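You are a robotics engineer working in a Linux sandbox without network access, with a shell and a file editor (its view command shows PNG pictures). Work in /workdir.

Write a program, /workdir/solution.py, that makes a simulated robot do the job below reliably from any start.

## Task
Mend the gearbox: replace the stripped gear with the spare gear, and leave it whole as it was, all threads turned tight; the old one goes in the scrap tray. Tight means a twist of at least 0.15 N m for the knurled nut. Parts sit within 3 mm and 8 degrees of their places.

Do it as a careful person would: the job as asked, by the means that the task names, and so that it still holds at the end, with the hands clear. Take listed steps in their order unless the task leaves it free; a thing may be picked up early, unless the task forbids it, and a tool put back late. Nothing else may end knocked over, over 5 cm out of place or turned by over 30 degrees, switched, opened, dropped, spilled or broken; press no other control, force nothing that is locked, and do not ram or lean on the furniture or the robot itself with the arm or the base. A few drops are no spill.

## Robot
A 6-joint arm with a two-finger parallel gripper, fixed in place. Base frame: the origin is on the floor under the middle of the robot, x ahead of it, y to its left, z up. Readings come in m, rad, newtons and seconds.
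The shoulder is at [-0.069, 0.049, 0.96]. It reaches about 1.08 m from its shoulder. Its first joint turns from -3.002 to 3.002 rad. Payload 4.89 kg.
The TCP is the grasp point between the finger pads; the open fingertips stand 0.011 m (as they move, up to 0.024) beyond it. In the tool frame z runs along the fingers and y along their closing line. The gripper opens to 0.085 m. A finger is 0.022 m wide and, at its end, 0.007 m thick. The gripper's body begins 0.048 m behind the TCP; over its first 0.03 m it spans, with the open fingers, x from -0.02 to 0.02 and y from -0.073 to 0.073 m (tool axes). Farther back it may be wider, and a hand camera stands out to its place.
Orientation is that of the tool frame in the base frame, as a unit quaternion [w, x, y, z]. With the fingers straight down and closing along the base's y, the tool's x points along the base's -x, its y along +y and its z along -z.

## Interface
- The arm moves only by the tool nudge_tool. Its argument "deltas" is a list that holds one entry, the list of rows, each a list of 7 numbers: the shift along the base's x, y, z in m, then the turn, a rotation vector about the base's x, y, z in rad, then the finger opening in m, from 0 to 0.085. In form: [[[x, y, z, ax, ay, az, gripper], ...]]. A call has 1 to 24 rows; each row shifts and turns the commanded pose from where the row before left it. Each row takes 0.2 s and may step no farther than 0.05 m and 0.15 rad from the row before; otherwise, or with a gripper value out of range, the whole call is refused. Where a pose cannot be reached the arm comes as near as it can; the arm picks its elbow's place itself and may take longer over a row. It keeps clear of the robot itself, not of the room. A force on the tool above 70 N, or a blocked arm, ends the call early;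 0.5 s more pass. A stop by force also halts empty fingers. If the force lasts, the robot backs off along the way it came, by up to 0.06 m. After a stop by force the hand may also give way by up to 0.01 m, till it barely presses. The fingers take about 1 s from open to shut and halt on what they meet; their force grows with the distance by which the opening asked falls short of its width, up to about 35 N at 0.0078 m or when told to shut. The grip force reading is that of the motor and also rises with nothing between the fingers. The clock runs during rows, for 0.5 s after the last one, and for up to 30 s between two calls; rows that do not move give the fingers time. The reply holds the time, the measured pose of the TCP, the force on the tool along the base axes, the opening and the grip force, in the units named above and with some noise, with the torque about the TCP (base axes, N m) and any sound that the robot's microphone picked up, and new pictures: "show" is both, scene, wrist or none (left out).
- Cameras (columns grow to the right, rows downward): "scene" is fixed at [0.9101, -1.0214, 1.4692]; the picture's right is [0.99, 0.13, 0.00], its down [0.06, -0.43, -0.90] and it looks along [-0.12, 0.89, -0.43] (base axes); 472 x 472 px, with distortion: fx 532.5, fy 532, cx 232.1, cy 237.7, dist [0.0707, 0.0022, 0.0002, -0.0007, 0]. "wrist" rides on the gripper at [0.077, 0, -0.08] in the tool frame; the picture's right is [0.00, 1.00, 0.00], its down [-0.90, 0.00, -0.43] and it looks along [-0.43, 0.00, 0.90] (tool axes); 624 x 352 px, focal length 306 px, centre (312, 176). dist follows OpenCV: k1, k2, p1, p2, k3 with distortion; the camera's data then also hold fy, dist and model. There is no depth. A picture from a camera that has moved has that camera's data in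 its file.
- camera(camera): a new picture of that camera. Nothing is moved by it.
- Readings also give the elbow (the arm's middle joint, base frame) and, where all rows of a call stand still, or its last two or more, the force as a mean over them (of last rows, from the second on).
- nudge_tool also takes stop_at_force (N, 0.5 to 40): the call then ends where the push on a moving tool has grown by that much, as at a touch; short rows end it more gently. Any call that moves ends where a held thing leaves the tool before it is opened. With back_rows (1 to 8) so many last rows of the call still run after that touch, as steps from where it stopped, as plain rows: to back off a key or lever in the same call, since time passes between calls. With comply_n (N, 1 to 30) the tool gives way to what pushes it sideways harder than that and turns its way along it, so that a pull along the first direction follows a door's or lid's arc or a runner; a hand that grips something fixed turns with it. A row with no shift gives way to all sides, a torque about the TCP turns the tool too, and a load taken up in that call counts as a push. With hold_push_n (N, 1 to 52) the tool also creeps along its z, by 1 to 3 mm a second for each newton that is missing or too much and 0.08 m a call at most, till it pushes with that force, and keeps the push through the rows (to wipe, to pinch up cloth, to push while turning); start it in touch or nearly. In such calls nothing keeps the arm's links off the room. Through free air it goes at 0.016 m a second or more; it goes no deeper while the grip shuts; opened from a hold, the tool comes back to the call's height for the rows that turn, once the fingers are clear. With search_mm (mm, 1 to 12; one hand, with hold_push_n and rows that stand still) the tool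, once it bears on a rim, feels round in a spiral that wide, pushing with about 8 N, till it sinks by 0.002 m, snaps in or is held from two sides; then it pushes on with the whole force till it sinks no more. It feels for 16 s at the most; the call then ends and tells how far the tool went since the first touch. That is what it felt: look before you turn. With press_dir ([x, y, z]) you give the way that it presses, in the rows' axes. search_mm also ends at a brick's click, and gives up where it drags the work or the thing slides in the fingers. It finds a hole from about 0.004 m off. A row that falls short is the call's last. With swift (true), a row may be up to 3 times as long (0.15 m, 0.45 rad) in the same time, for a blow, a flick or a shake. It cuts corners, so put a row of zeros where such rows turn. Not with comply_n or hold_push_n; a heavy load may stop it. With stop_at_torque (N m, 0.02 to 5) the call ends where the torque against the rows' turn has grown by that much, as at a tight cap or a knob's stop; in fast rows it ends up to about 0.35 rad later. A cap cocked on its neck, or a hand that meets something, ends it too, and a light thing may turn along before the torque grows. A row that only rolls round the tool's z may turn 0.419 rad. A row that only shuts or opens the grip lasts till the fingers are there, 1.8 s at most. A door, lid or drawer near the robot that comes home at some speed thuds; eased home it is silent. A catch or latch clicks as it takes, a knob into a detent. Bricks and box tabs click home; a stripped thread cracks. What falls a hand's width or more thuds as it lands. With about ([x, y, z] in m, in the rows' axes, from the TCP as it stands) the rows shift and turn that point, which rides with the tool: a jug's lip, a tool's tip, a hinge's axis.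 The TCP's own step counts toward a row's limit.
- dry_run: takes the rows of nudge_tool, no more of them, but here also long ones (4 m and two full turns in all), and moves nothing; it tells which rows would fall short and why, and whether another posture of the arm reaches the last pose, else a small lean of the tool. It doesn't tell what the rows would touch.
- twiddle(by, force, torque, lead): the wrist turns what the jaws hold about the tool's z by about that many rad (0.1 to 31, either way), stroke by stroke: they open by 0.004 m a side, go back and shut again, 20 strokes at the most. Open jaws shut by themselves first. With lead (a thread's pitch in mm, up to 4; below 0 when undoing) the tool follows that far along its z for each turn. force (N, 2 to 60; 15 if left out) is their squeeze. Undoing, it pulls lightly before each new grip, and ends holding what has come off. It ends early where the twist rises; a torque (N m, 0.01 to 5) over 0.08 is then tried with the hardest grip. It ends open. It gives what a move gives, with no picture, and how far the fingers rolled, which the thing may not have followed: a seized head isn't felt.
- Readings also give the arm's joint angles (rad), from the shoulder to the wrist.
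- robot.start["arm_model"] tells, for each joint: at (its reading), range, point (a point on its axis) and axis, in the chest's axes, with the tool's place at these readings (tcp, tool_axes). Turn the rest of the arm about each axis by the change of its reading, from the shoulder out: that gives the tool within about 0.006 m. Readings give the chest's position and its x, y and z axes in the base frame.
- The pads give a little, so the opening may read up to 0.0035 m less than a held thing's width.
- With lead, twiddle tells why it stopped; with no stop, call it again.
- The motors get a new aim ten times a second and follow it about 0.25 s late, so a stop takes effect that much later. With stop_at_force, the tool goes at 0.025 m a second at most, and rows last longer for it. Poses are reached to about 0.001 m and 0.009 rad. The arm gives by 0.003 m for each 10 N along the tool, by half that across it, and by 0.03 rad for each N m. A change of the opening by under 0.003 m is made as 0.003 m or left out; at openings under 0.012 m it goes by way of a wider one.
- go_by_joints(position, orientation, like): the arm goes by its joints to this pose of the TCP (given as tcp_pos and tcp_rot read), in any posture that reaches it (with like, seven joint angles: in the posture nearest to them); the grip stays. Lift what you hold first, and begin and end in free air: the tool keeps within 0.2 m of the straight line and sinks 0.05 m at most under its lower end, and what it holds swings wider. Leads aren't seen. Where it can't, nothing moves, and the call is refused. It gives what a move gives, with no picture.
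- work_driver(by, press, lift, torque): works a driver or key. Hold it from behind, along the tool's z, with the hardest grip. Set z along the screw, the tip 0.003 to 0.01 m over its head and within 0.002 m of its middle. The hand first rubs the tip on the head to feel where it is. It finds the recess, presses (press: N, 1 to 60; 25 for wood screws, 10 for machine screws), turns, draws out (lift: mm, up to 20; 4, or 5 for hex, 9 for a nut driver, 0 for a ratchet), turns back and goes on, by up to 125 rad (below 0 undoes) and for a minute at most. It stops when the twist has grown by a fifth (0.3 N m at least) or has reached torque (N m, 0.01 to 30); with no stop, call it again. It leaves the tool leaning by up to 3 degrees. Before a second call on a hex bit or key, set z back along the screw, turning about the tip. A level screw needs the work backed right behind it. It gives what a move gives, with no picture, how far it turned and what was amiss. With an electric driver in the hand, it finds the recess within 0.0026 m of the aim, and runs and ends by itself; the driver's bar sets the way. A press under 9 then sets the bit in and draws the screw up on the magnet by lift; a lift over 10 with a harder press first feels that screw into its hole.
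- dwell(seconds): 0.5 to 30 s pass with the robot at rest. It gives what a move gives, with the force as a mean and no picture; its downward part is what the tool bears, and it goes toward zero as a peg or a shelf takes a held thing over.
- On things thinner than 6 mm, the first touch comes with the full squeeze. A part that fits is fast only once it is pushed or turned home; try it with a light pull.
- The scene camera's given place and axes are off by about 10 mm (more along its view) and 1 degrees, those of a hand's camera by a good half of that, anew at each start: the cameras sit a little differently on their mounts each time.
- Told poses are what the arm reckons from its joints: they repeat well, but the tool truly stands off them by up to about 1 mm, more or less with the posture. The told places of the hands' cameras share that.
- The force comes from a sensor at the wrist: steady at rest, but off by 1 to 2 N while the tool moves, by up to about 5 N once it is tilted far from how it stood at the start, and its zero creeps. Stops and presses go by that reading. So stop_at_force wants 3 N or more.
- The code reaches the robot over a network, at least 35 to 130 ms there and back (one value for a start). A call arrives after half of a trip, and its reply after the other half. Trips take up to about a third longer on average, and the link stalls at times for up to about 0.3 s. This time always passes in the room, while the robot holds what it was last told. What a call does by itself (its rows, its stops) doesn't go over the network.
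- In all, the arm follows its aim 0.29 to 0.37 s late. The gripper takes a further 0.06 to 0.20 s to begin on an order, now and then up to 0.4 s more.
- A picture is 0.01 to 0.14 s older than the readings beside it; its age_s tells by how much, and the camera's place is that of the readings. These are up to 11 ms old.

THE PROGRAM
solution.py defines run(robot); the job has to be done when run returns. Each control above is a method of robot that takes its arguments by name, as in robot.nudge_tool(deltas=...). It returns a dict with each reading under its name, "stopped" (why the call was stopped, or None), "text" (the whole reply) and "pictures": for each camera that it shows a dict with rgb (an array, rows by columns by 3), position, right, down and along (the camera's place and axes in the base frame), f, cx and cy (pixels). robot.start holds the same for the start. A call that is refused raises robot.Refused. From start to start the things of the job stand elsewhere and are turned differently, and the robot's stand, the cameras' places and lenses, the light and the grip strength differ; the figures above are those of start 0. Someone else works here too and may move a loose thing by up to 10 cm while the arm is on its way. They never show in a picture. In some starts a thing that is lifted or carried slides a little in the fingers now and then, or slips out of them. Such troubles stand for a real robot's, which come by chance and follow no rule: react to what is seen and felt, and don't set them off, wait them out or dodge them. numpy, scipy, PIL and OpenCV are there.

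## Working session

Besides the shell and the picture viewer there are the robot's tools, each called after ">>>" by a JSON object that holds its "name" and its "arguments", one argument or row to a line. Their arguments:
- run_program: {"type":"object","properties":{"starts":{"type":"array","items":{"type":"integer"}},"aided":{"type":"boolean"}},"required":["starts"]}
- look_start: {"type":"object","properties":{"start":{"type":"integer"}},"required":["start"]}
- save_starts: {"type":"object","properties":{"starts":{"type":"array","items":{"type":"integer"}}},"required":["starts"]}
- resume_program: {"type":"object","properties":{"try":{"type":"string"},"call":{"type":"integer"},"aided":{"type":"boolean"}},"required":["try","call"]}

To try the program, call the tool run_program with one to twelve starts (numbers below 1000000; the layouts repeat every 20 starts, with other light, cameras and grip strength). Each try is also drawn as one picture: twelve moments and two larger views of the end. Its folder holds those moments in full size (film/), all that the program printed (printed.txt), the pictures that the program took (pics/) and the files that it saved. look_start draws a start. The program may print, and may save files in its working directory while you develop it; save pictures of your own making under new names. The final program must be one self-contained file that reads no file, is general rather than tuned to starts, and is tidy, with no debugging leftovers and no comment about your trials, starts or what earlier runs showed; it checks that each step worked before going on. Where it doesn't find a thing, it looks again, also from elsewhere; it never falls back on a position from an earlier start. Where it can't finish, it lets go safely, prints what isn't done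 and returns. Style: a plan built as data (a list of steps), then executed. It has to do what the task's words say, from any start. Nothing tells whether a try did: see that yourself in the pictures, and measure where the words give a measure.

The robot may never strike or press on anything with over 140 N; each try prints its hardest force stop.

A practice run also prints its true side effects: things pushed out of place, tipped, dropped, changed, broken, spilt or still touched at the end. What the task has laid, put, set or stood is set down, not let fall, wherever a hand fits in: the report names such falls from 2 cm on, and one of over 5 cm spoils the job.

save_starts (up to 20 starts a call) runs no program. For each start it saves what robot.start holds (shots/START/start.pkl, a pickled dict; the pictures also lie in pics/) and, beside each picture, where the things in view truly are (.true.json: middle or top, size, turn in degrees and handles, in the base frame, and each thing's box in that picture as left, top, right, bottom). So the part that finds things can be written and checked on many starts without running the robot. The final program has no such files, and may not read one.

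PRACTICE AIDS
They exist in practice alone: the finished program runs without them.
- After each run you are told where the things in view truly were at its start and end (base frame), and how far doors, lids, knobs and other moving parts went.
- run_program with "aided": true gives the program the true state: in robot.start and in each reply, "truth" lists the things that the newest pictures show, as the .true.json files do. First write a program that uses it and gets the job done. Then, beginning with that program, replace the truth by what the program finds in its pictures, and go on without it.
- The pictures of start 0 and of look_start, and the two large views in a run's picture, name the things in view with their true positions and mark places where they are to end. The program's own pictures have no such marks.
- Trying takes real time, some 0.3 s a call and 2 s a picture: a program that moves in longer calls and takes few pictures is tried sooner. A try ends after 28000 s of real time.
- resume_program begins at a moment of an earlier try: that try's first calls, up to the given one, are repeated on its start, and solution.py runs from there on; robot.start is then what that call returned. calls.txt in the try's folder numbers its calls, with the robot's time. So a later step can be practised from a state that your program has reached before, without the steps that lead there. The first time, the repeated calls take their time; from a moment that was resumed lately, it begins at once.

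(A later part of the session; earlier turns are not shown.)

View /workdir/tmp/s.png

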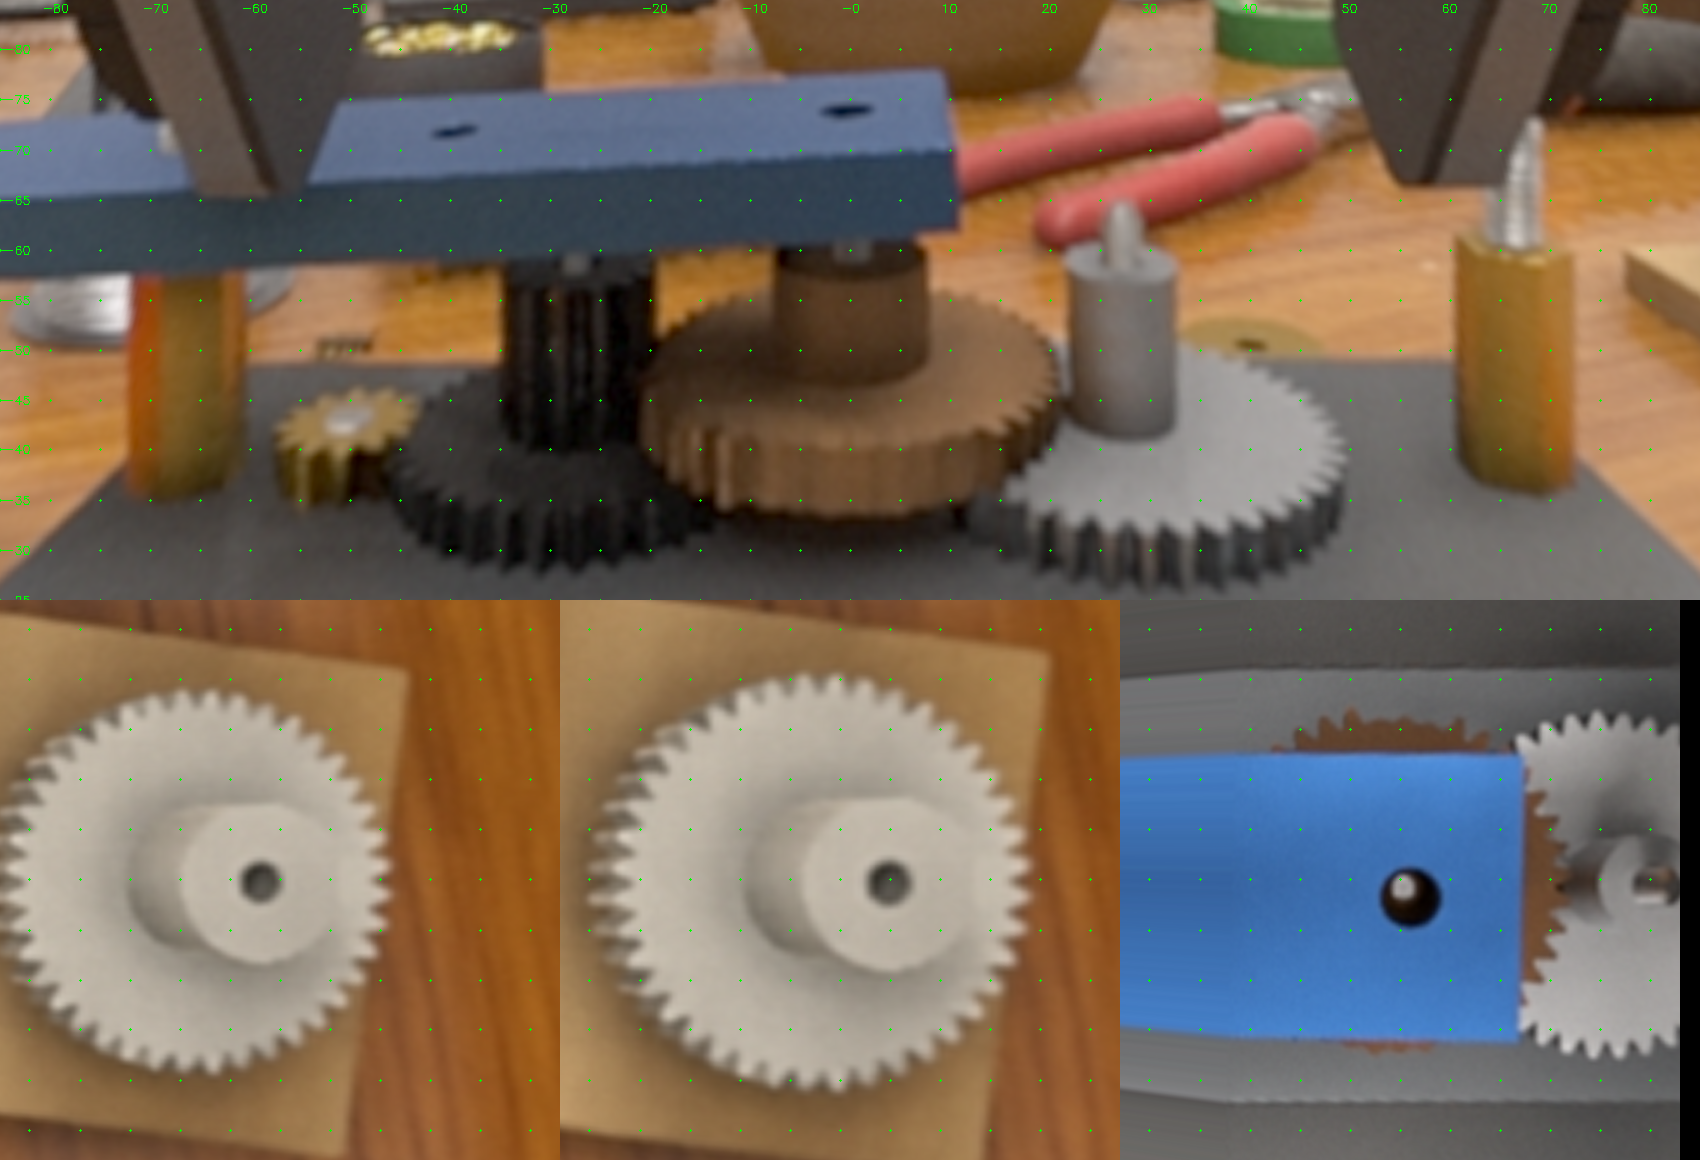

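```bash
cd /workdir && ls -la . runs src tmp && cat lib_explore.py && cat solution.py
```

```text
.:
total 64
drwxr-xr-x  8 agent agent 4096 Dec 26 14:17 .
drwxr-xr-x 22 root  root  4096 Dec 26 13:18 ..
-rw-r--r--  1 agent agent 3479 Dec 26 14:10 lib_explore.py
drwxr-xr-x  2 agent agent 4096 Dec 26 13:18 pics
drwxr-xr-x 21 agent agent 4096 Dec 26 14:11 runs
drwxr-xr-x 22 agent agent 4096 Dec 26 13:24 shots
-rw-r--r--  1 agent agent  571 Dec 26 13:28 show.py
-rw-r--r--  1 agent agent 4555 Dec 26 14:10 solution.py
drwxr-xr-x  2 agent agent 4096 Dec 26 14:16 src
drwxr-xr-x  3 agent agent 4096 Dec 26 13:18 start0
-rw-r--r--  1 agent agent 2749 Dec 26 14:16 t1.py
-rw-r--r--  1 agent agent 1191 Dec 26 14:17 t2.py
-rw-r--r--  1 agent agent 1668 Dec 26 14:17 t3.py
drwxr-xr-x  2 agent agent 4096 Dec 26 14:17 tmp
-rw-r--r--  1 agent agent  894 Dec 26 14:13 topview.py

runs:
total 84
drwxr-xr-x 21 agent agent 4096 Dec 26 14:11 .
drwxr-xr-x  8 agent agent 4096 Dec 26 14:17 ..
drwxr-xr-x  3 agent agent 4096 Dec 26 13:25 002_start1
drwxr-xr-x  4 agent agent 4096 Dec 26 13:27 003_start0
drwxr-xr-x  4 agent agent 4096 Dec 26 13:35 004_start0
drwxr-xr-x  4 agent agent 4096 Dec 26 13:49 005_start0
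drwxr-xr-x  4 agent agent 4096 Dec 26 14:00 006_start0
drwxr-xr-x  4 agent agent 4096 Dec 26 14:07 007_start1
drwxr-xr-x  4 agent agent 4096 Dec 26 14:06 007_start2
drwxr-xr-x  4 agent agent 4096 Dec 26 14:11 008_start22
drwxr-xr-x  4 agent agent 4096 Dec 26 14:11 008_start23
drwxr-xr-x  4 agent agent 4096 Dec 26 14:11 008_start24
drwxr-xr-x  4 agent agent 4096 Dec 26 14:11 008_start25
drwxr-xr-x  4 agent agent 4096 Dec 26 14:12 008_start26
drwxr-xr-x  4 agent agent 4096 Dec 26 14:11 008_start27
drwxr-xr-x  4 agent agent 4096 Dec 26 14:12 008_start28
drwxr-xr-x  4 agent agent 4096 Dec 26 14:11 008_start29
drwxr-xr-x  4 agent agent 4096 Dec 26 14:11 008_start31
drwxr-xr-x  4 agent agent 4096 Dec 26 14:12 008_start33
drwxr-xr-x  4 agent agent 4096 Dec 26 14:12 008_start35
drwxr-xr-x  4 agent agent 4096 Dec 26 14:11 008_start39

src:
total 16
drwxr-xr-x 2 agent agent 4096 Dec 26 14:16 .
drwxr-xr-x 8 agent agent 4096 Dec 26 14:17 ..
-rw-r--r-- 1 agent agent 7739 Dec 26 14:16 a_vision.py

tmp:
total 12524
drwxr-xr-x 2 agent agent    4096 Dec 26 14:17 .
drwxr-xr-x 8 agent agent    4096 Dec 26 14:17 ..
-rw-r--r-- 1 agent agent 4236894 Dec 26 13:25 all0.png
-rw-r--r-- 1 agent agent 2899925 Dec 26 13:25 all1.png
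-rw-r--r-- 1 agent agent     261 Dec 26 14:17 cal0.pkl
-rw-r--r-- 1 agent agent    2066 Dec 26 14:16 cal008.pkl
-rw-r--r-- 1 agent agent 1583641 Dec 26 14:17 s.png
-rw-r--r-- 1 agent agent 2282330 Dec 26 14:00 s1.png
-rw-r--r-- 1 agent agent   20863 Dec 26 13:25 truth.txt
-rw-r--r-- 1 agent agent 1769998 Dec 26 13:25 z.png
import numpy as np, pickle, math
from scipy.spatial.transform import Rotation as Rot
DOWN = np.diag([-1.0, 1.0, -1.0])
def down(psi, tilt=0.0):
    return Rot.from_euler('z', psi).as_matrix() @ Rot.from_euler('y', tilt).as_matrix() @ DOWN
def rot_of(r):
    w,x,y,z = r['tcp_rot']; return Rot.from_quat([x,y,z,w]).as_matrix()
STD=('time_s','tcp_pos','tcp_rot','force','mean force','ft_torque','width','grip_force','joint angles','elbow','chest position','chest axes')
class A:
    def __init__(s, robot):
        s.robot=robot; s.r=robot.start if 'tcp_pos' in robot.start else robot.dwell(seconds=0.5)
        s.g=min(0.085,s.r['width']); s.log=[]; s.truth=robot.start.get('truth'); s.sync()
    def sync(s): s.p=np.array(s.r['tcp_pos']); s.R=rot_of(s.r)
    def note(s,r,tag=''):
        s.r=r
        if r.get('truth'): s.truth=r['truth']
        e=(np.array(r['tcp_pos'])-s.p)*1000; er=Rot.from_matrix(rot_of(r)@s.R.T).as_rotvec()*1000
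        print(f"{tag} t={r['time_s']} p={r['tcp_pos']} e={np.round(e,1).tolist()} er={np.round(er).astype(int).tolist()} q7={r['joint angles'][6]} F={r.get('mean force',r['force'])} T={r['ft_torque']} w={r['width']} gf={r['grip_force']}", *[l[:150] for l in r['text'].split('\n') if not l.startswith('joints allow') and l.split(':')[0] not in STD])
        return r
    def T(s,name): return [o for o in s.truth if o['name']==name]
    def P(s,*names):
        for nm in names:
            for o in s.T(nm): print('   ',nm,o['centre'],o.get('yaw'),'tilt',o.get('tilt'),o.get('foot_top_z'))
    def rows(s,rows,tag='',**kw):
        while rows:
            part=[[float(v) for v in r] for r in rows[:24]]; rows=rows[24:]
            p0,R0=s.p,s.R
            r=s.robot.nudge_tool(deltas=[part],**kw)
            for w in part: s.p=s.p+w[:3]; s.R=Rot.from_rotvec(w[3:6]).as_matrix()@s.R
            s.g=part[-1][6]
            if r['stopped'] or 'hold_push_n' in kw or 'comply_n' in kw:
                s.note(r,tag); s.sync(); break
            s.note(r,tag)
        return r
    def go(s,p=None,R=None,g=None,step=0.045,tag='',still=0,**kw):
        p=s.p if p is None else np.array(p,float); R=s.R if R is None else R
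        if g is not None: s.g=g
        rv=Rot.from_matrix(R@s.R.T).as_rotvec()
        n=int(max(1,math.ceil(np.linalg.norm(p-s.p)/step),math.ceil(np.linalg.norm(rv)/0.145)))
        return s.rows([[*((p-s.p)/n),*(rv/n),s.g]]*n+[[0,0,0,0,0,0,s.g]]*still,tag,**kw)
    def rel(s,d=(0,0,0),rv=(0,0,0),g=None,n=1,still=0,tag='',**kw):
        if g is not None: s.g=g
        return s.rows([[*(np.array(d)/n),*(np.array(rv)/n),s.g]]*n+[[0,0,0,0,0,0,s.g]]*still,tag,**kw)
    def roll(s,ang,per=0.415,**kw):
        return s.rel(rv=s.R[:,2]*ang,n=max(1,math.ceil(abs(ang)/per)),**kw)
    def pic(s,tag,cam='wrist'):
        r=s.robot.camera(camera=cam)
        if r.get('truth'): s.truth=r['truth']
        s.log.append(dict(tag=tag,pic=r['pictures'][cam],truth=r.get('truth'),pos=s.r['tcp_pos'],rot=s.r['tcp_rot'],width=s.r['width']))
        pickle.dump(s.log,open('log.pkl','wb'))
        return r
def stretch(p,R):
    W=np.array(p)-0.242*R[:,2]-[0.06,0,0.96]
    q=math.atan2(W[1],W[0])-math.asin(0.134/math.hypot(W[0],W[1]))
    a=np.array([-math.sin(q),math.cos(q),0]); k=np.cross(R[:,2],a); k/=np.linalg.norm(k)
    return np.linalg.norm(W-0.1*k-0.134*a)
def pull_in(p,R,lim=0.808):
    p=np.array(p,float)
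    while stretch(p,R)>lim:
        d=np.array([p[0]-0.06,p[1],0]); p-=0.004*d/np.linalg.norm(d)
    return p
import numpy as np, pickle, math
from scipy.spatial.transform import Rotation as Rot
DOWN = np.diag([-1.0, 1.0, -1.0])
def down(psi, tilt=0.0):
    return Rot.from_euler('z', psi).as_matrix() @ Rot.from_euler('y', tilt).as_matrix() @ DOWN
def rot_of(r):
    w,x,y,z = r['tcp_rot']; return Rot.from_quat([x,y,z,w]).as_matrix()
STD=('time_s','tcp_pos','tcp_rot','force','mean force','ft_torque','width','grip_force','joint angles','elbow','chest position','chest axes')
class A:
    def __init__(s, robot):
        s.robot=robot; s.r=robot.start if 'tcp_pos' in robot.start else robot.dwell(seconds=0.5)
        s.g=min(0.085,s.r['width']); s.log=[]; s.truth=robot.start.get('truth'); s.sync()
    def sync(s): s.p=np.array(s.r['tcp_pos']); s.R=rot_of(s.r)
    def note(s,r,tag=''):
        s.r=r
        if r.get('truth'): s.truth=r['truth']
        e=(np.array(r['tcp_pos'])-s.p)*1000; er=Rot.from_matrix(rot_of(r)@s.R.T).as_rotvec()*1000
        print(f"{tag} t={r['time_s']} p={r['tcp_pos']} e={np.round(e,1).tolist()} er={np.round(er).astype(int).tolist()} q7={r['joint angles'][6]} F={r.get('mean force',r['force'])} T={r['ft_torque']} w={r['width']} gf={r['grip_force']}", *[l[:150] for l in r['text'].split('\n') if not l.startswith('joints allow') and l.split(':')[0] not in STD])
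        return r
    def T(s,name): return [o for o in s.truth if o['name']==name]
    def P(s,*names):
        for nm in names:
            for o in s.T(nm): print('   ',nm,o['centre'],o.get('yaw'),'tilt',o.get('tilt'),o.get('foot_top_z'))
    def rows(s,rows,tag='',**kw):
        while rows:
            part=[[float(v) for v in r] for r in rows[:24]]; rows=rows[24:]
            p0,R0=s.p,s.R
            r=s.robot.nudge_tool(deltas=[part],**kw)
            for w in part: s.p=s.p+w[:3]; s.R=Rot.from_rotvec(w[3:6]).as_matrix()@s.R
            s.g=part[-1][6]
            if r['stopped'] or 'hold_push_n' in kw or 'comply_n' in kw:
                s.note(r,tag); s.sync(); break
            s.note(r,tag)
        return r
    def go(s,p=None,R=None,g=None,step=0.045,tag='',still=0,**kw):
        p=s.p if p is None else np.array(p,float); R=s.R if R is None else R
        if g is not None: s.g=g
        rv=Rot.from_matrix(R@s.R.T).as_rotvec()
        n=int(max(1,math.ceil(np.linalg.norm(p-s.p)/step),math.ceil(np.linalg.norm(rv)/0.145)))
        return s.rows([[*((p-s.p)/n),*(rv/n),s.g]]*n+[[0,0,0,0,0,0,s.g]]*still,tag,**kw)
    def rel(s,d=(0,0,0),rv=(0,0,0),g=None,n=1,still=0,tag='',**kw):
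        if g is not None: s.g=g
        return s.rows([[*(np.array(d)/n),*(np.array(rv)/n),s.g]]*n+[[0,0,0,0,0,0,s.g]]*still,tag,**kw)
    def roll(s,ang,per=0.415,**kw):
        return s.rel(rv=s.R[:,2]*ang,n=max(1,math.ceil(abs(ang)/per)),**kw)
    def pic(s,tag,cam='wrist'):
        r=s.robot.camera(camera=cam)
        if r.get('truth'): s.truth=r['truth']
        s.log.append(dict(tag=tag,pic=r['pictures'][cam],truth=r.get('truth'),pos=s.r['tcp_pos'],rot=s.r['tcp_rot'],width=s.r['width']))
        pickle.dump(s.log,open('log.pkl','wb'))
        return r
def stretch(p,R):
    W=np.array(p)-0.242*R[:,2]-[0.06,0,0.96]
    q=math.atan2(W[1],W[0])-math.asin(0.134/math.hypot(W[0],W[1]))
    a=np.array([-math.sin(q),math.cos(q),0]); k=np.cross(R[:,2],a); k/=np.linalg.norm(k)
    return np.linalg.norm(W-0.1*k-0.134*a)
def pull_in(p,R,lim=0.808):
    p=np.array(p,float)
    while stretch(p,R)>lim:
        d=np.array([p[0]-0.06,p[1],0]); p-=0.004*d/np.linalg.norm(d)
    return p
def run(robot):
    a=A(robot)
    gb=a.T('gearbox')[0]; c=np.array(gb['centre']); psi=math.radians(gb['yaw'])
    h=math.atan2(c[1],c[0]-0.06); e=np.array([math.cos(h),math.sin(h),0])
    def view(p,ps,tag,tilt=0):
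        R=down(ps,tilt); a.go(pull_in(p,R),R,still=1); a.pic(tag)
    view([0.06+0.66*e[0],0.66*e[1],1.1],h,'first',-0.1)
    print(robot.dry_run(deltas=[[[0.3,0.2,0,0,0,0,0.08]]]))
    view([c[0],c[1],1.06],h,'over')
    sp=np.array(a.T('spare gear')[0]['centre']); tr=np.array(a.T('scrap')[0]['top'])
    view([c[0],c[1],0.93],psi+math.pi/2,'c0')
    view([c[0],c[1],0.87],psi+math.pi/2,'c1')
    view([c[0],c[1],0.88],psi,'c2')
    view([c[0],c[1],0.88],psi+math.pi/2,'c3',-0.3)
    view([c[0],c[1],0.88],psi+math.pi,'c4')
    view([c[0],c[1],0.95],psi+math.pi/2,'c5')
    hs=math.atan2(sp[1],sp[0]-0.06); es=np.array([math.cos(hs),math.sin(hs),0])
    view(sp-0.02*es+[0,0,0.17],hs,'spare',-0.15)
    a.P('spare gear','gearbox','scrap tray')
    view([c[0],c[1],0.95],h,'back')
    view(tr+[0,0,0.15],h,'tray')
    a.P('spare gear','gearbox','scrap tray')
```

```bash
cd /workdir && cat src/a_vision.py && cat t1.py && cat t2.py && cat show.py
```

```text
"""Mend the gearbox: swap its stripped gear for the spare and screw it together again."""
import math
from dataclasses import dataclass

import cv2
import numpy as np
from scipy.optimize import least_squares
from scipy.spatial.transform import Rotation

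UP = np.array([0.0, 0.0, 1.0])

# Sizes of the parts in m. A part's frame has its origin in the middle of its underside.
BENCH_HEIGHT = 0.75      # nominal; the true height is measured
STUD_X, AXLE_X = 0.066, 0.027
GEAR_SEAT, BRIDGE_SEAT, NUT_SEAT, STUD_TOP = 0.038, 0.061, 0.069, 0.078
NUT_R, NUT_H, NUT_BORE = 0.012, 0.015, 0.0022
BRIDGE_L, BRIDGE_W, BRIDGE_H = 0.152, 0.026, 0.008
AXLE_HOLE, STUD_HOLE = 0.0021, 0.003

# Weights of red, green and blue that bring out one kind of edge.
BLUE = np.array([-1.0, 0.0, 1.0])
WOOD = np.array([1.4, 0.0, -0.7])
LIGHT = np.array([0.4, 0.4, 0.2])


def turn(yaw, pitch=0.0):
    """Rotation matrix: pitch about y, then yaw about z."""
    return Rotation.from_euler('yz', [pitch, yaw]).as_matrix()


def heading(angle):
    return np.array([math.cos(angle), math.sin(angle), 0.0])


def wrap(angle, period=2 * math.pi):
    return (angle + period / 2) % period - period / 2


@dataclass
class Pose:
    p: np.ndarray
    R: np.ndarray

    def __call__(self, points):
        return np.asarray(points) @ self.R.T + self.p

    def __matmul__(self, other):
        return Pose(self(other.p), self.R @ other.R)

    def inverse(self):
        return Pose(-self.R.T @ self.p, self.R.T)

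    def moved(self, shift):
        return Pose(self.p + shift, self.R)

    def changed(self, six):
        """This pose shifted along and turned about its own axes."""
        return self @ Pose(np.asarray(six[:3]), Rotation.from_rotvec(six[3:6]).as_matrix())

    @property
    def yaw(self):
        return math.atan2(self.R[1, 0], self.R[0, 0])

    @property
    def tilt(self):
        return math.acos(min(1.0, self.R[2, 2]))


def level(p, yaw=0.0):
    return Pose(np.array(p, float), turn(yaw))


class View:
    """A picture with its camera. mount is the camera's offset from its told place."""

    def __init__(self, picture, mount, hidden=None):
        self.rgb = np.asarray(picture['rgb'], np.float32)
        axes = np.column_stack([picture['right'], picture['down'], picture['along']])
        self.told = Pose(np.array(picture['position'], float), Rotation.from_matrix(axes).as_matrix())
        self.focus = np.array([picture['f'], picture.get('fy', picture['f'])])
        self.centre = np.array([picture['cx'], picture['cy']]) - 0.5
        self.dist = picture.get('dist')
        self.hidden = np.zeros(self.rgb.shape[:2], np.uint8)
        self.set_mount(mount)

    def set_mount(self, mount):
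        self.camera = self.told.changed(mount)

    def project(self, points):
        local = (np.asarray(points) - self.camera.p) @ self.camera.R
        xy = local[..., :2] / np.maximum(local[..., 2:], 1e-4)
        if self.dist is not None:
            r2 = np.minimum((xy ** 2).sum(-1, keepdims=True), 9.0)
            xy = xy * (1 + self.dist[0] * r2 + self.dist[1] * r2 ** 2)
        return xy * self.focus + self.centre

    def colours(self, pixels):
        """Colours at a 2-d array of pixel places, and where they are really seen."""
        u, v = (np.clip(pixels[..., i], -9, 9999).astype(np.float32) for i in (0, 1))
        rgb = cv2.remap(self.rgb, u, v, cv2.INTER_CUBIC, borderMode=cv2.BORDER_REPLICATE)
        hidden = cv2.remap(self.hidden, u, v, cv2.INTER_NEAREST, borderValue=1)
        return rgb, hidden == 0


class Plan:
    """A view redrawn to scale on a level plane; columns run along x, rows along y."""

    def __init__(self, view, middle, half, cell):
        self.cell = cell
        steps = np.arange(-round(half / cell), round(half / cell) + 1) * cell
        x, y = np.meshgrid(steps, steps)
        self.points = np.asarray(middle) + np.stack([x, y, 0 * x], -1)
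        self.rgb, self.seen = view.colours(view.project(self.points))

    def place(self, column, row):
        return self.points[0, 0] + np.array([column, row, 0.0]) * self.cell


# ------------------------------------------------------------------ fitting outlines

@dataclass
class Edge:
    """Points on an outline, the way out across it, and the colour that rises that way."""
    points: np.ndarray
    outward: np.ndarray
    colour: np.ndarray = None
    weight: float = 1.0


def circle(x, z, radius, colour=None, count=24, weight=1.0):
    angles = np.arange(count) * 2 * math.pi / count
    outward = np.column_stack([np.cos(angles), np.sin(angles), 0 * angles])
    return Edge(np.array([x, 0.0, z]) + radius * outward, outward, colour, weight)


def trace(view, edge, pose, span):
    """Looks for an edge within span pixels of where the pose puts it."""
    pixels = view.project(pose(edge.points))
    along = view.project(pose(edge.points + 1e-4 * np.cross(UP, edge.outward))) - pixels
    out = view.project(pose(edge.points + 1e-4 * edge.outward)) - pixels
    normal = along[:, ::-1] * [1, -1] / np.maximum(np.linalg.norm(along, axis=1, keepdims=True), 1e-9)
    normal *= np.sign((normal * out).sum(1, keepdims=True))
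    steps = np.arange(-span - 0.75, span + 0.76, 0.25)
    rgb, seen = view.colours(pixels[:, None] + steps[None, :, None] * normal[:, None])
    change = (rgb[:, 4:] - rgb[:, :-4])
    rise = np.linalg.norm(change, axis=2) / 1.7 if edge.colour is None else change @ edge.colour
    steps = steps[2:-2]
    peak = (rise[:, 1:-1] >= rise[:, :-2]) & (rise[:, 1:-1] >= rise[:, 2:])
    merit = np.where(peak, rise[:, 1:-1], 0) * np.exp(-0.5 * (steps[1:-1] / span) ** 2)
    best, rows = merit.argmax(1) + 1, np.arange(len(pixels))
    before, top, after = (rise[rows, best + i] for i in (-1, 0, 1))
    offset = steps[best] + 0.125 * (after - before) / np.maximum(2 * top - before - after, 1e-6)
    good = seen.all(1) & (merit.max(1) > 0) & (top > 4)
    weight = edge.weight * np.clip(top / 15, 0, 1) * good
    return pixels + np.where(good, offset, 0)[:, None] * normal, normal, weight, seen.all(1)


def fit(views, outline, pose_of, loose, spans=(4, 2.5, 1.5), mount_of=None):
    """Finds the numbers x with which outline(view, pose_of(x)) lies on the pictures' edges.

    loose tells how far each number is expected to lie from zero. Gives x and, for each
    edge, the share of its points in sight that agree with the picture.
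    """
    loose = np.array(loose, float)

    def misses(x):
        pose, parts = pose_of(x), []
        for view, points, pixels, normal, _, _ in found:
            if mount_of:
                view.set_mount(mount_of(x))
            parts.append(((view.project(pose(points)) - pixels) * normal).sum(1))
        return np.concatenate(parts)

    x = np.zeros(len(loose))
    for span in spans:
        found, names = [], []
        for view in views:
            pose = pose_of(x)
            edges = outline(view, pose)
            traced = [trace(view, edge, pose, span) for edge in edges]
            found.append((view, np.vstack([edge.points for edge in edges]),
                          *(np.concatenate(column) for column in zip(*traced))))
            names += [i for i, edge in enumerate(edges) for _ in edge.points]
        weight = np.concatenate([entry[4] for entry in found])
        x = least_squares(lambda x: np.concatenate([misses(x) * weight, 0.5 * x / loose]), x,
                          x_scale=loose, loss='cauchy', f_scale=span / 4, max_nfev=12).x
    agrees = (np.abs(misses(x)) < 0.9) & (weight > 0)
    in_sight = np.concatenate([entry[5] for entry in found])
    names = np.array(names)
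    return x, np.array([agrees[names == i].sum() / max(in_sight[names == i].sum(), 8)
                        for i in range(names.max() + 1)])
import pickle,glob,sys
exec(open('src/a_vision.py').read())
np.set_printoptions(precision=2,suppress=True,linewidth=200)
def top_outline(view,pose):
    return [circle(x,NUT_SEAT,AXLE_HOLE,BLUE,16) for x in (-AXLE_X,0,AXLE_X)]+[circle(x,NUT_SEAT+NUT_H,NUT_BORE,LIGHT,16) for x in (-STUD_X,STUD_X)]+[circle(x,NUT_SEAT+NUT_H,NUT_R,None,40,0.7) for x in (-STUD_X,STUD_X)]
def holes_near(view,mid,yaw,reach=0.012):
    pl=Plan(view,mid,0.045,0.0004)
    b=np.maximum(pl.rgb@BLUE,0).astype(np.float32)
    inner=cv2.GaussianBlur(b,(0,0),2.5); outer=cv2.morphologyEx(inner,cv2.MORPH_CLOSE,cv2.getStructuringElement(cv2.MORPH_ELLIPSE,(21,21)))
    h=(outer-inner)/(outer+20)
    best=(-1,)
    for a in yaw+np.radians(np.arange(-6,6.1,1)):
        d=heading(a)[:2]*AXLE_X/pl.cell
        s=sum(cv2.warpAffine(h,np.array([[1,0,k*d[0]],[0,1,k*d[1]]]),h.shape[::-1]) for k in (-1,0,1))
        s[np.linalg.norm(pl.points-mid,axis=2)>reach]=0
        r,c=np.unravel_index(s.argmax(),s.shape)
        if s[r,c]>best[0]: best=(s[r,c],pl.place(c,r),a)
    return best
out={}
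for d in sorted(glob.glob('runs/008_*')):
    L=pickle.load(open(d+'/log.pkl','rb'))
    o=[o for o in L[1]['truth'] if o['name']=='gearbox'][0]; c=np.array(o['centre']); c[2]=0.75; yaw=math.radians(o['yaw'])
    V=[View(l['pic'],np.zeros(6)) for l in L[2:8]]
    feats=np.array([[x,0,NUT_SEAT] for x in (-AXLE_X,0,AXLE_X)]+[[x,0,NUT_SEAT+NUT_H] for x in (-STUD_X,STUD_X)])
    obs=[]
    for v in V:
        s,p,a=holes_near(v,c+UP*NUT_SEAT,yaw)
        g=level(p-UP*NUT_SEAT,a)
        x,q=fit([v],lambda v,p:top_outline(v,p)[:3],lambda x:g.changed([x[0],x[1],x[2],0,0,x[3]]),[.003,.003,.005,.03],spans=(2.5,1.5))
        g=g.changed([x[0],x[1],x[2],0,0,x[3]])
        obs.append(v.project(g(feats[:3])))
    g0=level(c,yaw)
    def res(x):
        g=g0.changed([*x[:3],0,0,x[3]]); r=[]
        for v,ob in zip(V,obs):
            v.set_mount(x[4:]); r.append((v.project(g(feats[:3]))-ob).ravel())
        return np.concatenate(r+[x[4:]/np.array([.006]*3+[.01]*3)*0.2])
    S=least_squares(res,np.zeros(10),x_scale=0.01); x=S.x; res(x)
    g1=g0.changed([*x[:3],0,0,x[3]]); m1=x[4:]
    y,q=fit(V,top_outline,lambda y:g1.changed([*y[:3],0,0,y[3]]),[.003]*3+[.02]+[.003]*3+[.01]*3,mount_of=lambda y:m1+y[4:],spans=(3,2,1.5))
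    g2=g1.changed([*y[:3],0,0,y[3]]); m2=m1+y[4:]
    per=[]
    for v in V:
        v.set_mount(m2); z,_=fit([v],top_outline,lambda y:g2.changed([*y[:3],0,0,y[3]]),[.003]*3+[.02],spans=(2,1.5)); per.append(z*1000)
    print(d[-2:],'rms',S.fun[:-6].std().round(2),'pos',(g1.p-c)*1000,(g2.p-c)*1000,'yaw',round(math.degrees(g2.yaw-yaw),2),'mount',m2*1000,'q',q,'spread',np.abs(per).max(0))
    out[d]=(g2.p,g2.yaw,m2)
pickle.dump(out,open('tmp/cal008.pkl','wb'))
src=open('t1.py').read().split("out={}")[0]; exec(src)
L3=pickle.load(open('runs/003_start0/log.pkl','rb')); L5=pickle.load(open('runs/005_start0/log.pkl','rb')); L6=pickle.load(open('runs/006_start0/log.pkl','rb')); L4=pickle.load(open('runs/004_start0/log.pkl','rb'))
c=np.array([0.732,0.442,0.75]); yaw=math.radians(-66)
V=[View(l['pic'],np.zeros(6)) for l in L3[1:6]+L4[:2]]
feats=np.array([[x,0,NUT_SEAT] for x in (-AXLE_X,0,AXLE_X)])
obs=[]
for v in V:
    s,p,a=holes_near(v,c+UP*NUT_SEAT,yaw); g=level(p-UP*NUT_SEAT,a); obs.append(v.project(g(feats)))
g0=level(c,yaw)
def res(x):
    g=g0.changed([*x[:3],0,0,x[3]]); r=[]
    for v,ob in zip(V,obs):
        v.set_mount(x[4:]); r.append((v.project(g(feats))-ob).ravel())
    return np.concatenate(r+[x[4:]/np.array([.006]*3+[.01]*3)*0.2])
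x=least_squares(res,np.zeros(10),x_scale=0.01,loss='cauchy').x; res(x)
g1=g0.changed([*x[:3],0,0,x[3]]); m1=x[4:]
y,q=fit(V,top_outline,lambda y:g1.changed([*y[:3],0,0,y[3]]),[.003]*3+[.02]+[.003]*3+[.01]*3,mount_of=lambda y:m1+y[4:],spans=(3,2,1.5))
G=g1.changed([*y[:3],0,0,y[3]]); M=m1+y[4:]; print(G.p*1000,math.degrees(G.yaw),M*1000,q)
pickle.dump((G.p,G.yaw,M),open('tmp/cal0.pkl','wb'))
import sys,pickle,cv2,numpy as np
L=pickle.load(open(sys.argv[1],'rb')); idx=[int(x) for x in sys.argv[2].split(',')] if sys.argv[2]!='all' else range(len(L)); s=float(sys.argv[3]); cols=int(sys.argv[4]) if len(sys.argv)>4 else 2
ims=[]
for i in idx:
    im=cv2.resize(L[i]['pic']['rgb'][:,:,::-1],(int(624*s),int(352*s)),interpolation=cv2.INTER_CUBIC); cv2.putText(im,f"{i} {L[i]['tag']}",(5,20),0,0.7,(0,255,255),2); ims.append(im)
while len(ims)%cols: ims.append(ims[0]*0)
cv2.imwrite('tmp/s.png',np.vstack([np.hstack(ims[k:k+cols]) for k in range(0,len(ims),cols)]))
```

```bash
cd /workdir && tail -25 runs/005_start0/calls.txt | cut -c1-200; cat runs/006_start0/printed.txt | cut -c1-260 | tail -40; python -c "
import pickle
for d in ['003','004','005','006']:
    L=pickle.load(open(f'runs/{d}_start0/log.pkl','rb')); print(d,[l['tag'] for l in L])
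L=pickle.load(open('runs/006_start0/log.pkl','rb'))
for o in L[0]['truth']: print(o)
"; python show.py runs/006_start0/log.pkl all 0.8 3
```

```text
25 286.3 s twiddle
26 350.9 s twiddle
27 411.4 s twiddle
28 412.7 s nudge_tool
29 412.8 s camera
30 415.4 s nudge_tool
31 418.1 s nudge_tool
32 418.2 s camera
33 419.3 s nudge_tool
34 420.7 s nudge_tool
35 422.3 s nudge_tool
36 422.4 s camera
37 423.8 s nudge_tool
38 425.1 s nudge_tool
39 425.2 s camera
40 426.7 s nudge_tool
41 426.8 s camera
42 430.0 s nudge_tool
43 430.1 s camera
44 432.3 s nudge_tool
45 432.4 s camera
46 434.3 s nudge_tool
47 434.4 s camera
48 436.4 s nudge_tool
49 436.4 s camera
 time_s=429.4 tcp_pos=[0.7839, 0.5078, 0.8657] force=[-0.6, 0.6, -1.1] ft_torque=[-0.1, -0.11, 0.02] width=0.0 grip_force=26.4 []
 time_s=430.5 tcp_pos=[0.7837, 0.5092, 0.7845] force=[-0.4, 0.1, 0.0] ft_torque=[-0.03, -0.07, 0.03] width=0.0 grip_force=26.3 []
down time_s=432.1 tcp_pos=[0.7845, 0.5089, 0.7734] force=[-0.3, 0.5, 0.8] ft_torque=[-0.04, -0.07, 0.01] width=0.0 grip_force=26.5 ["stopped in row 1: the force on the tool changed by as much as was asked; the commanded pose now lies on the row's line, as far 
 time_s=433.8 tcp_pos=[0.7848, 0.5091, 0.7737] force=[1.6, 1.6, 0.7] mean force=[0.7, 1.01, 0.45] ft_torque=[-0.08, -0.08, 0.04] width=0.0359 grip_force=0.0 []
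 time_s=435.2 tcp_pos=[0.784, 0.5092, 0.8697] force=[-1.3, 0.0, -0.9] ft_torque=[-0.01, -0.19, -0.01] width=0.0359 grip_force=0.0 []
    gearbox bridge [0.732, 0.442, 0.815] -66.0 tilt 0 [0.811, 0.819]
 time_s=436.4 tcp_pos=[0.7316, 0.4422, 0.8599] force=[-0.2, 0.5, -0.3] ft_torque=[-0.08, -0.03, 0.02] width=0.0359 grip_force=0.0 []
 time_s=438.3 tcp_pos=[0.7612, 0.3776, 0.8449] force=[-0.4, 0.6, -0.4] ft_torque=[-0.09, -0.06, 0.02] width=0.0853 grip_force=0.1 []
 time_s=441.6 tcp_pos=[0.7323, 0.443, 0.8499] force=[0.1, 0.6, -0.1] ft_torque=[-0.07, -0.01, 0.02] width=0.0853 grip_force=0.0 []
 time_s=443.4 tcp_pos=[0.7046, 0.4292, 0.8388] force=[2.5, 1.1, -2.8] ft_torque=[-0.03, 0.1, 0.06] width=0.0853 grip_force=0.1 []
 time_s=446.6 tcp_pos=[0.7318, 0.443, 0.8599] force=[0.0, 0.6, -0.9] ft_torque=[-0.09, -0.02, 0.01] width=0.03 grip_force=0.0 []
on hub time_s=448.8 tcp_pos=[0.7322, 0.4422, 0.8266] force=[-0.6, 0.2, 0.0] ft_torque=[-0.03, -0.09, 0.03] width=0.03 grip_force=0.1 []
grip time_s=450.6 tcp_pos=[0.7322, 0.4422, 0.8266] force=[-0.8, -0.2, 0.3] mean force=[-0.67, 0.1, 0.12] ft_torque=[0.1, -0.06, 0.04] width=0.0257 grip_force=34.7 []
lift time_s=452.6 tcp_pos=[0.732, 0.4424, 0.8566] force=[-0.5, 0.6, -1.4] ft_torque=[-0.1, -0.09, 0.01] width=0.0257 grip_force=34.7 []
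    stripped gear [0.732, 0.442, 0.799] -66.0 tilt 0 [0.788, 0.81]
    metal gear [0.743, 0.417, 0.798] -66.0 tilt 0 [0.788, 0.809]
 time_s=454.3 tcp_pos=[0.6532, 0.6169, 0.8592] force=[-0.6, 0.2, -0.3] ft_torque=[-0.01, -0.1, 0.02] width=0.0 grip_force=28.2 ['stopped in row 5: the held thing left the tool; the commanded pose is now the measured one']
 time_s=455.5 tcp_pos=[0.6424, 0.6423, 0.8046] force=[0.1, 0.9, -0.5] ft_torque=[-0.12, -0.01, 0.02] width=0.0 grip_force=28.0 []
tray time_s=457.6 tcp_pos=[0.6417, 0.6416, 0.7775] force=[0.1, 0.6, 1.4] ft_torque=[-0.04, -0.07, 0.04] width=0.0 grip_force=24.9 ["stopped in row 1: the force on the tool changed by as much as was asked; the commanded pose now lies on the row's line, as far a
 time_s=459.0 tcp_pos=[0.6416, 0.6415, 0.7774] force=[-1.0, 0.4, -0.1] mean force=[-0.72, 0.47, 0.16] ft_torque=[-0.06, -0.16, 0.03] width=0.03 grip_force=0.0 []
 time_s=460.2 tcp_pos=[0.6423, 0.6424, 0.8597] force=[-0.8, 0.0, -0.7] ft_torque=[0.0, -0.11, 0.0] width=0.03 grip_force=0.0 []
    stripped gear [0.732, 0.442, 0.799] -66.0 tilt 0 [0.788, 0.81]
 time_s=462.4 tcp_pos=[0.7608, 0.3773, 0.8596] force=[-0.7, 1.0, -0.5] ft_torque=[-0.15, -0.09, 0.01] width=0.0848 grip_force=0.0 []
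 time_s=463.4 tcp_pos=[0.7604, 0.3788, 0.8408] force=[-0.7, 0.1, -0.1] ft_torque=[0.0, -0.11, 0.02] width=0.0848 grip_force=0.0 []
 time_s=466.6 tcp_pos=[0.7311, 0.4423, 0.8503] force=[-0.7, 0.0, 0.1] ft_torque=[0.01, -0.11, 0.02] width=0.0848 grip_force=0.0 []
 time_s=468.4 tcp_pos=[0.7048, 0.4299, 0.839] force=[1.8, 0.8, -3.1] ft_torque=[0.01, 0.01, 0.06] width=0.0848 grip_force=0.2 []
 time_s=470.4 tcp_pos=[0.7323, 0.4417, 0.8697] force=[-0.1, 0.4, -0.1] ft_torque=[-0.06, -0.03, 0.01] width=0.0305 grip_force=0.2 []
 time_s=472.2 tcp_pos=[0.9167, 0.3172, 0.8702] force=[-1.1, 0.2, -0.4] ft_torque=[-0.04, -0.15, 0.01] width=0.0305 grip_force=0.1 []
 time_s=473.4 tcp_pos=[0.9187, 0.3186, 0.8198] force=[-0.6, 0.0, -0.2] ft_torque=[0.01, -0.1, 0.02] width=0.0305 grip_force=0.0 []
on spare time_s=475.0 tcp_pos=[0.9177, 0.3182, 0.7983] force=[-0.7, 1.2, -0.4] ft_torque=[-0.17, -0.1, 0.03] width=0.0305 grip_force=0.2 []
grip time_s=476.9 tcp_pos=[0.9177, 0.3183, 0.7981] force=[-0.5, 1.3, -0.3] mean force=[-0.44, 1.22, -0.37] ft_torque=[-0.19, -0.09, 0.03] width=0.0159 grip_force=34.7 []
lift time_s=478.9 tcp_pos=[0.9182, 0.3184, 0.8275] force=[-0.4, 0.0, -0.8] ft_torque=[0.0, -0.06, 0.01] width=0.0159 grip_force=34.7 []
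    spare gear [0.918, 0.319, 0.801] -63.0 tilt 0 [0.789, 0.812]
    spares block [0.917, 0.318, 0.761] -64.0 tilt 0 [0.75, 0.772]
 time_s=480.1 tcp_pos=[0.8975, 0.3185, 0.8677] force=[-0.4, 0.2, -0.4] ft_torque=[-0.02, -0.05, 0.0] width=0.0159 grip_force=34.1 []
 time_s=481.8 tcp_pos=[0.7324, 0.4416, 0.8706] force=[-0.3, 0.0, 0.1] ft_torque=[0.01, -0.05, 0.01] width=0.0159 grip_force=34.9 []
    spare gear [0.732, 0.442, 0.843] -61.0 tilt 1 [0.832, 0.855]
003 ['over', 'hi', 'mid', 'lo', 'lo90', 'side', 'spare hi', 'spare lo', 'tray']
004 ['above nut', 'at nut', 'tw', 'tw', 'tw']
005 ['lifted', 'turned', 'set', 'left', 'lifted', 'turned', 'set', 'left', 'bridge90', 'bridge', 'bridge', 'grip', 'bridge up']
006 ['set', 'left', 'gears', 'gears top', 'gears 90', 'side', 'hub', 'grip', 'gear up', 'tray', 'tray left', 'empty top', 'empty 90', 'side', 'spare', 'spare up', 'spare over']
{'name': 'gearbox', 'centre': [0.732, 0.442, 0.789], 'size': [0.17, 0.096, 0.078], 'yaw': -66.0, 'tilt': 0, 'foot_top_z': [0.75, 0.828]}
{'name': 'black gear', 'centre': [0.721, 0.466, 0.798], 'size': [0.033, 0.033, 0.021], 'yaw': -66.0, 'tilt': 0, 'foot_top_z': [0.788, 0.809]}
{'name': 'metal gear', 'centre': [0.743, 0.417, 0.798], 'size': [0.039, 0.039, 0.021], 'yaw': -66.0, 'tilt': 0, 'foot_top_z': [0.788, 0.809]}
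{'name': 'spare gear', 'centre': [0.918, 0.318, 0.771], 'size': [0.039, 0.039, 0.022], 'yaw': -64.0, 'tilt': 0, 'foot_top_z': [0.76, 0.782]}
{'name': 'gearbox bridge', 'centre': [0.732, 0.442, 0.815], 'size': [0.152, 0.026, 0.008], 'yaw': -66.0, 'tilt': 0, 'foot_top_z': [0.811, 0.819]}
{'name': 'knurled nut', 'centre': [0.837, 0.418, 0.757], 'size': [0.024, 0.024, 0.015], 'yaw': -66.0, 'tilt': 0, 'foot_top_z': [0.75, 0.765]}
{'name': 'stripped gear', 'centre': [0.732, 0.442, 0.799], 'size': [0.039, 0.039, 0.022], 'yaw': -66.0, 'tilt': 0, 'foot_top_z': [0.788, 0.81]}
{'name': 'scrap', 'top': [0.642, 0.642, 0.754], 'size': [0.094, 0.094], 'yaw': -24.0}
{'name': 'pin header offcut', 'centre': [0.804, 0.577, 0.751], 'size': [0.01, 0.011, 0.002], 'yaw': -65.0, 'tilt': 0, 'foot_top_z': [0.75, 0.753]}
{'name': 'lamp circuit board', 'centre': [0.88, 0.569, 0.761], 'size': [0.09, 0.06, 0.022], 'yaw': -54.0, 'tilt': 0, 'foot_top_z': [0.75, 0.772]}
{'name': 'solder reel', 'centre': [0.806, 0.629, 0.761], 'size': [0.052, 0.052, 0.022], 'yaw': -45.0, 'tilt': 0, 'foot_top_z': [0.75, 0.772]}
{'name': 'scrap tray', 'centre': [0.642, 0.642, 0.762], 'size': [0.1, 0.1, 0.024], 'yaw': -24.0, 'tilt': 0, 'foot_top_z': [0.75, 0.774]}
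{'name': 'pliers', 'centre': [0.984, 0.442, 0.758], 'size': [0.173, 0.04, 0.016], 'yaw': -28.0, 'tilt': 1, 'foot_top_z': [0.748, 0.767], 'handles': [[0.952, 0.468, 0.757]]}
{'name': 'brass wool', 'centre': [0.933, 0.665, 0.772], 'moves': 'slides', 'axis': [0.0, 0.0, -1.0], 'now': -0.0, 'shut_open': [0.0, 0.012]}
{'name': 'brass tip cleaner', 'centre': [0.933, 0.665, 0.765], 'size': [0.062, 0.062, 0.03], 'yaw': -45.0, 'tilt': 0, 'foot_top_z': [0.75, 0.78]}
{'name': 'spares block', 'centre': [0.918, 0.318, 0.761], 'size': [0.06, 0.06, 0.022], 'yaw': -64.0, 'tilt': 0, 'foot_top_z': [0.75, 0.772]}
```

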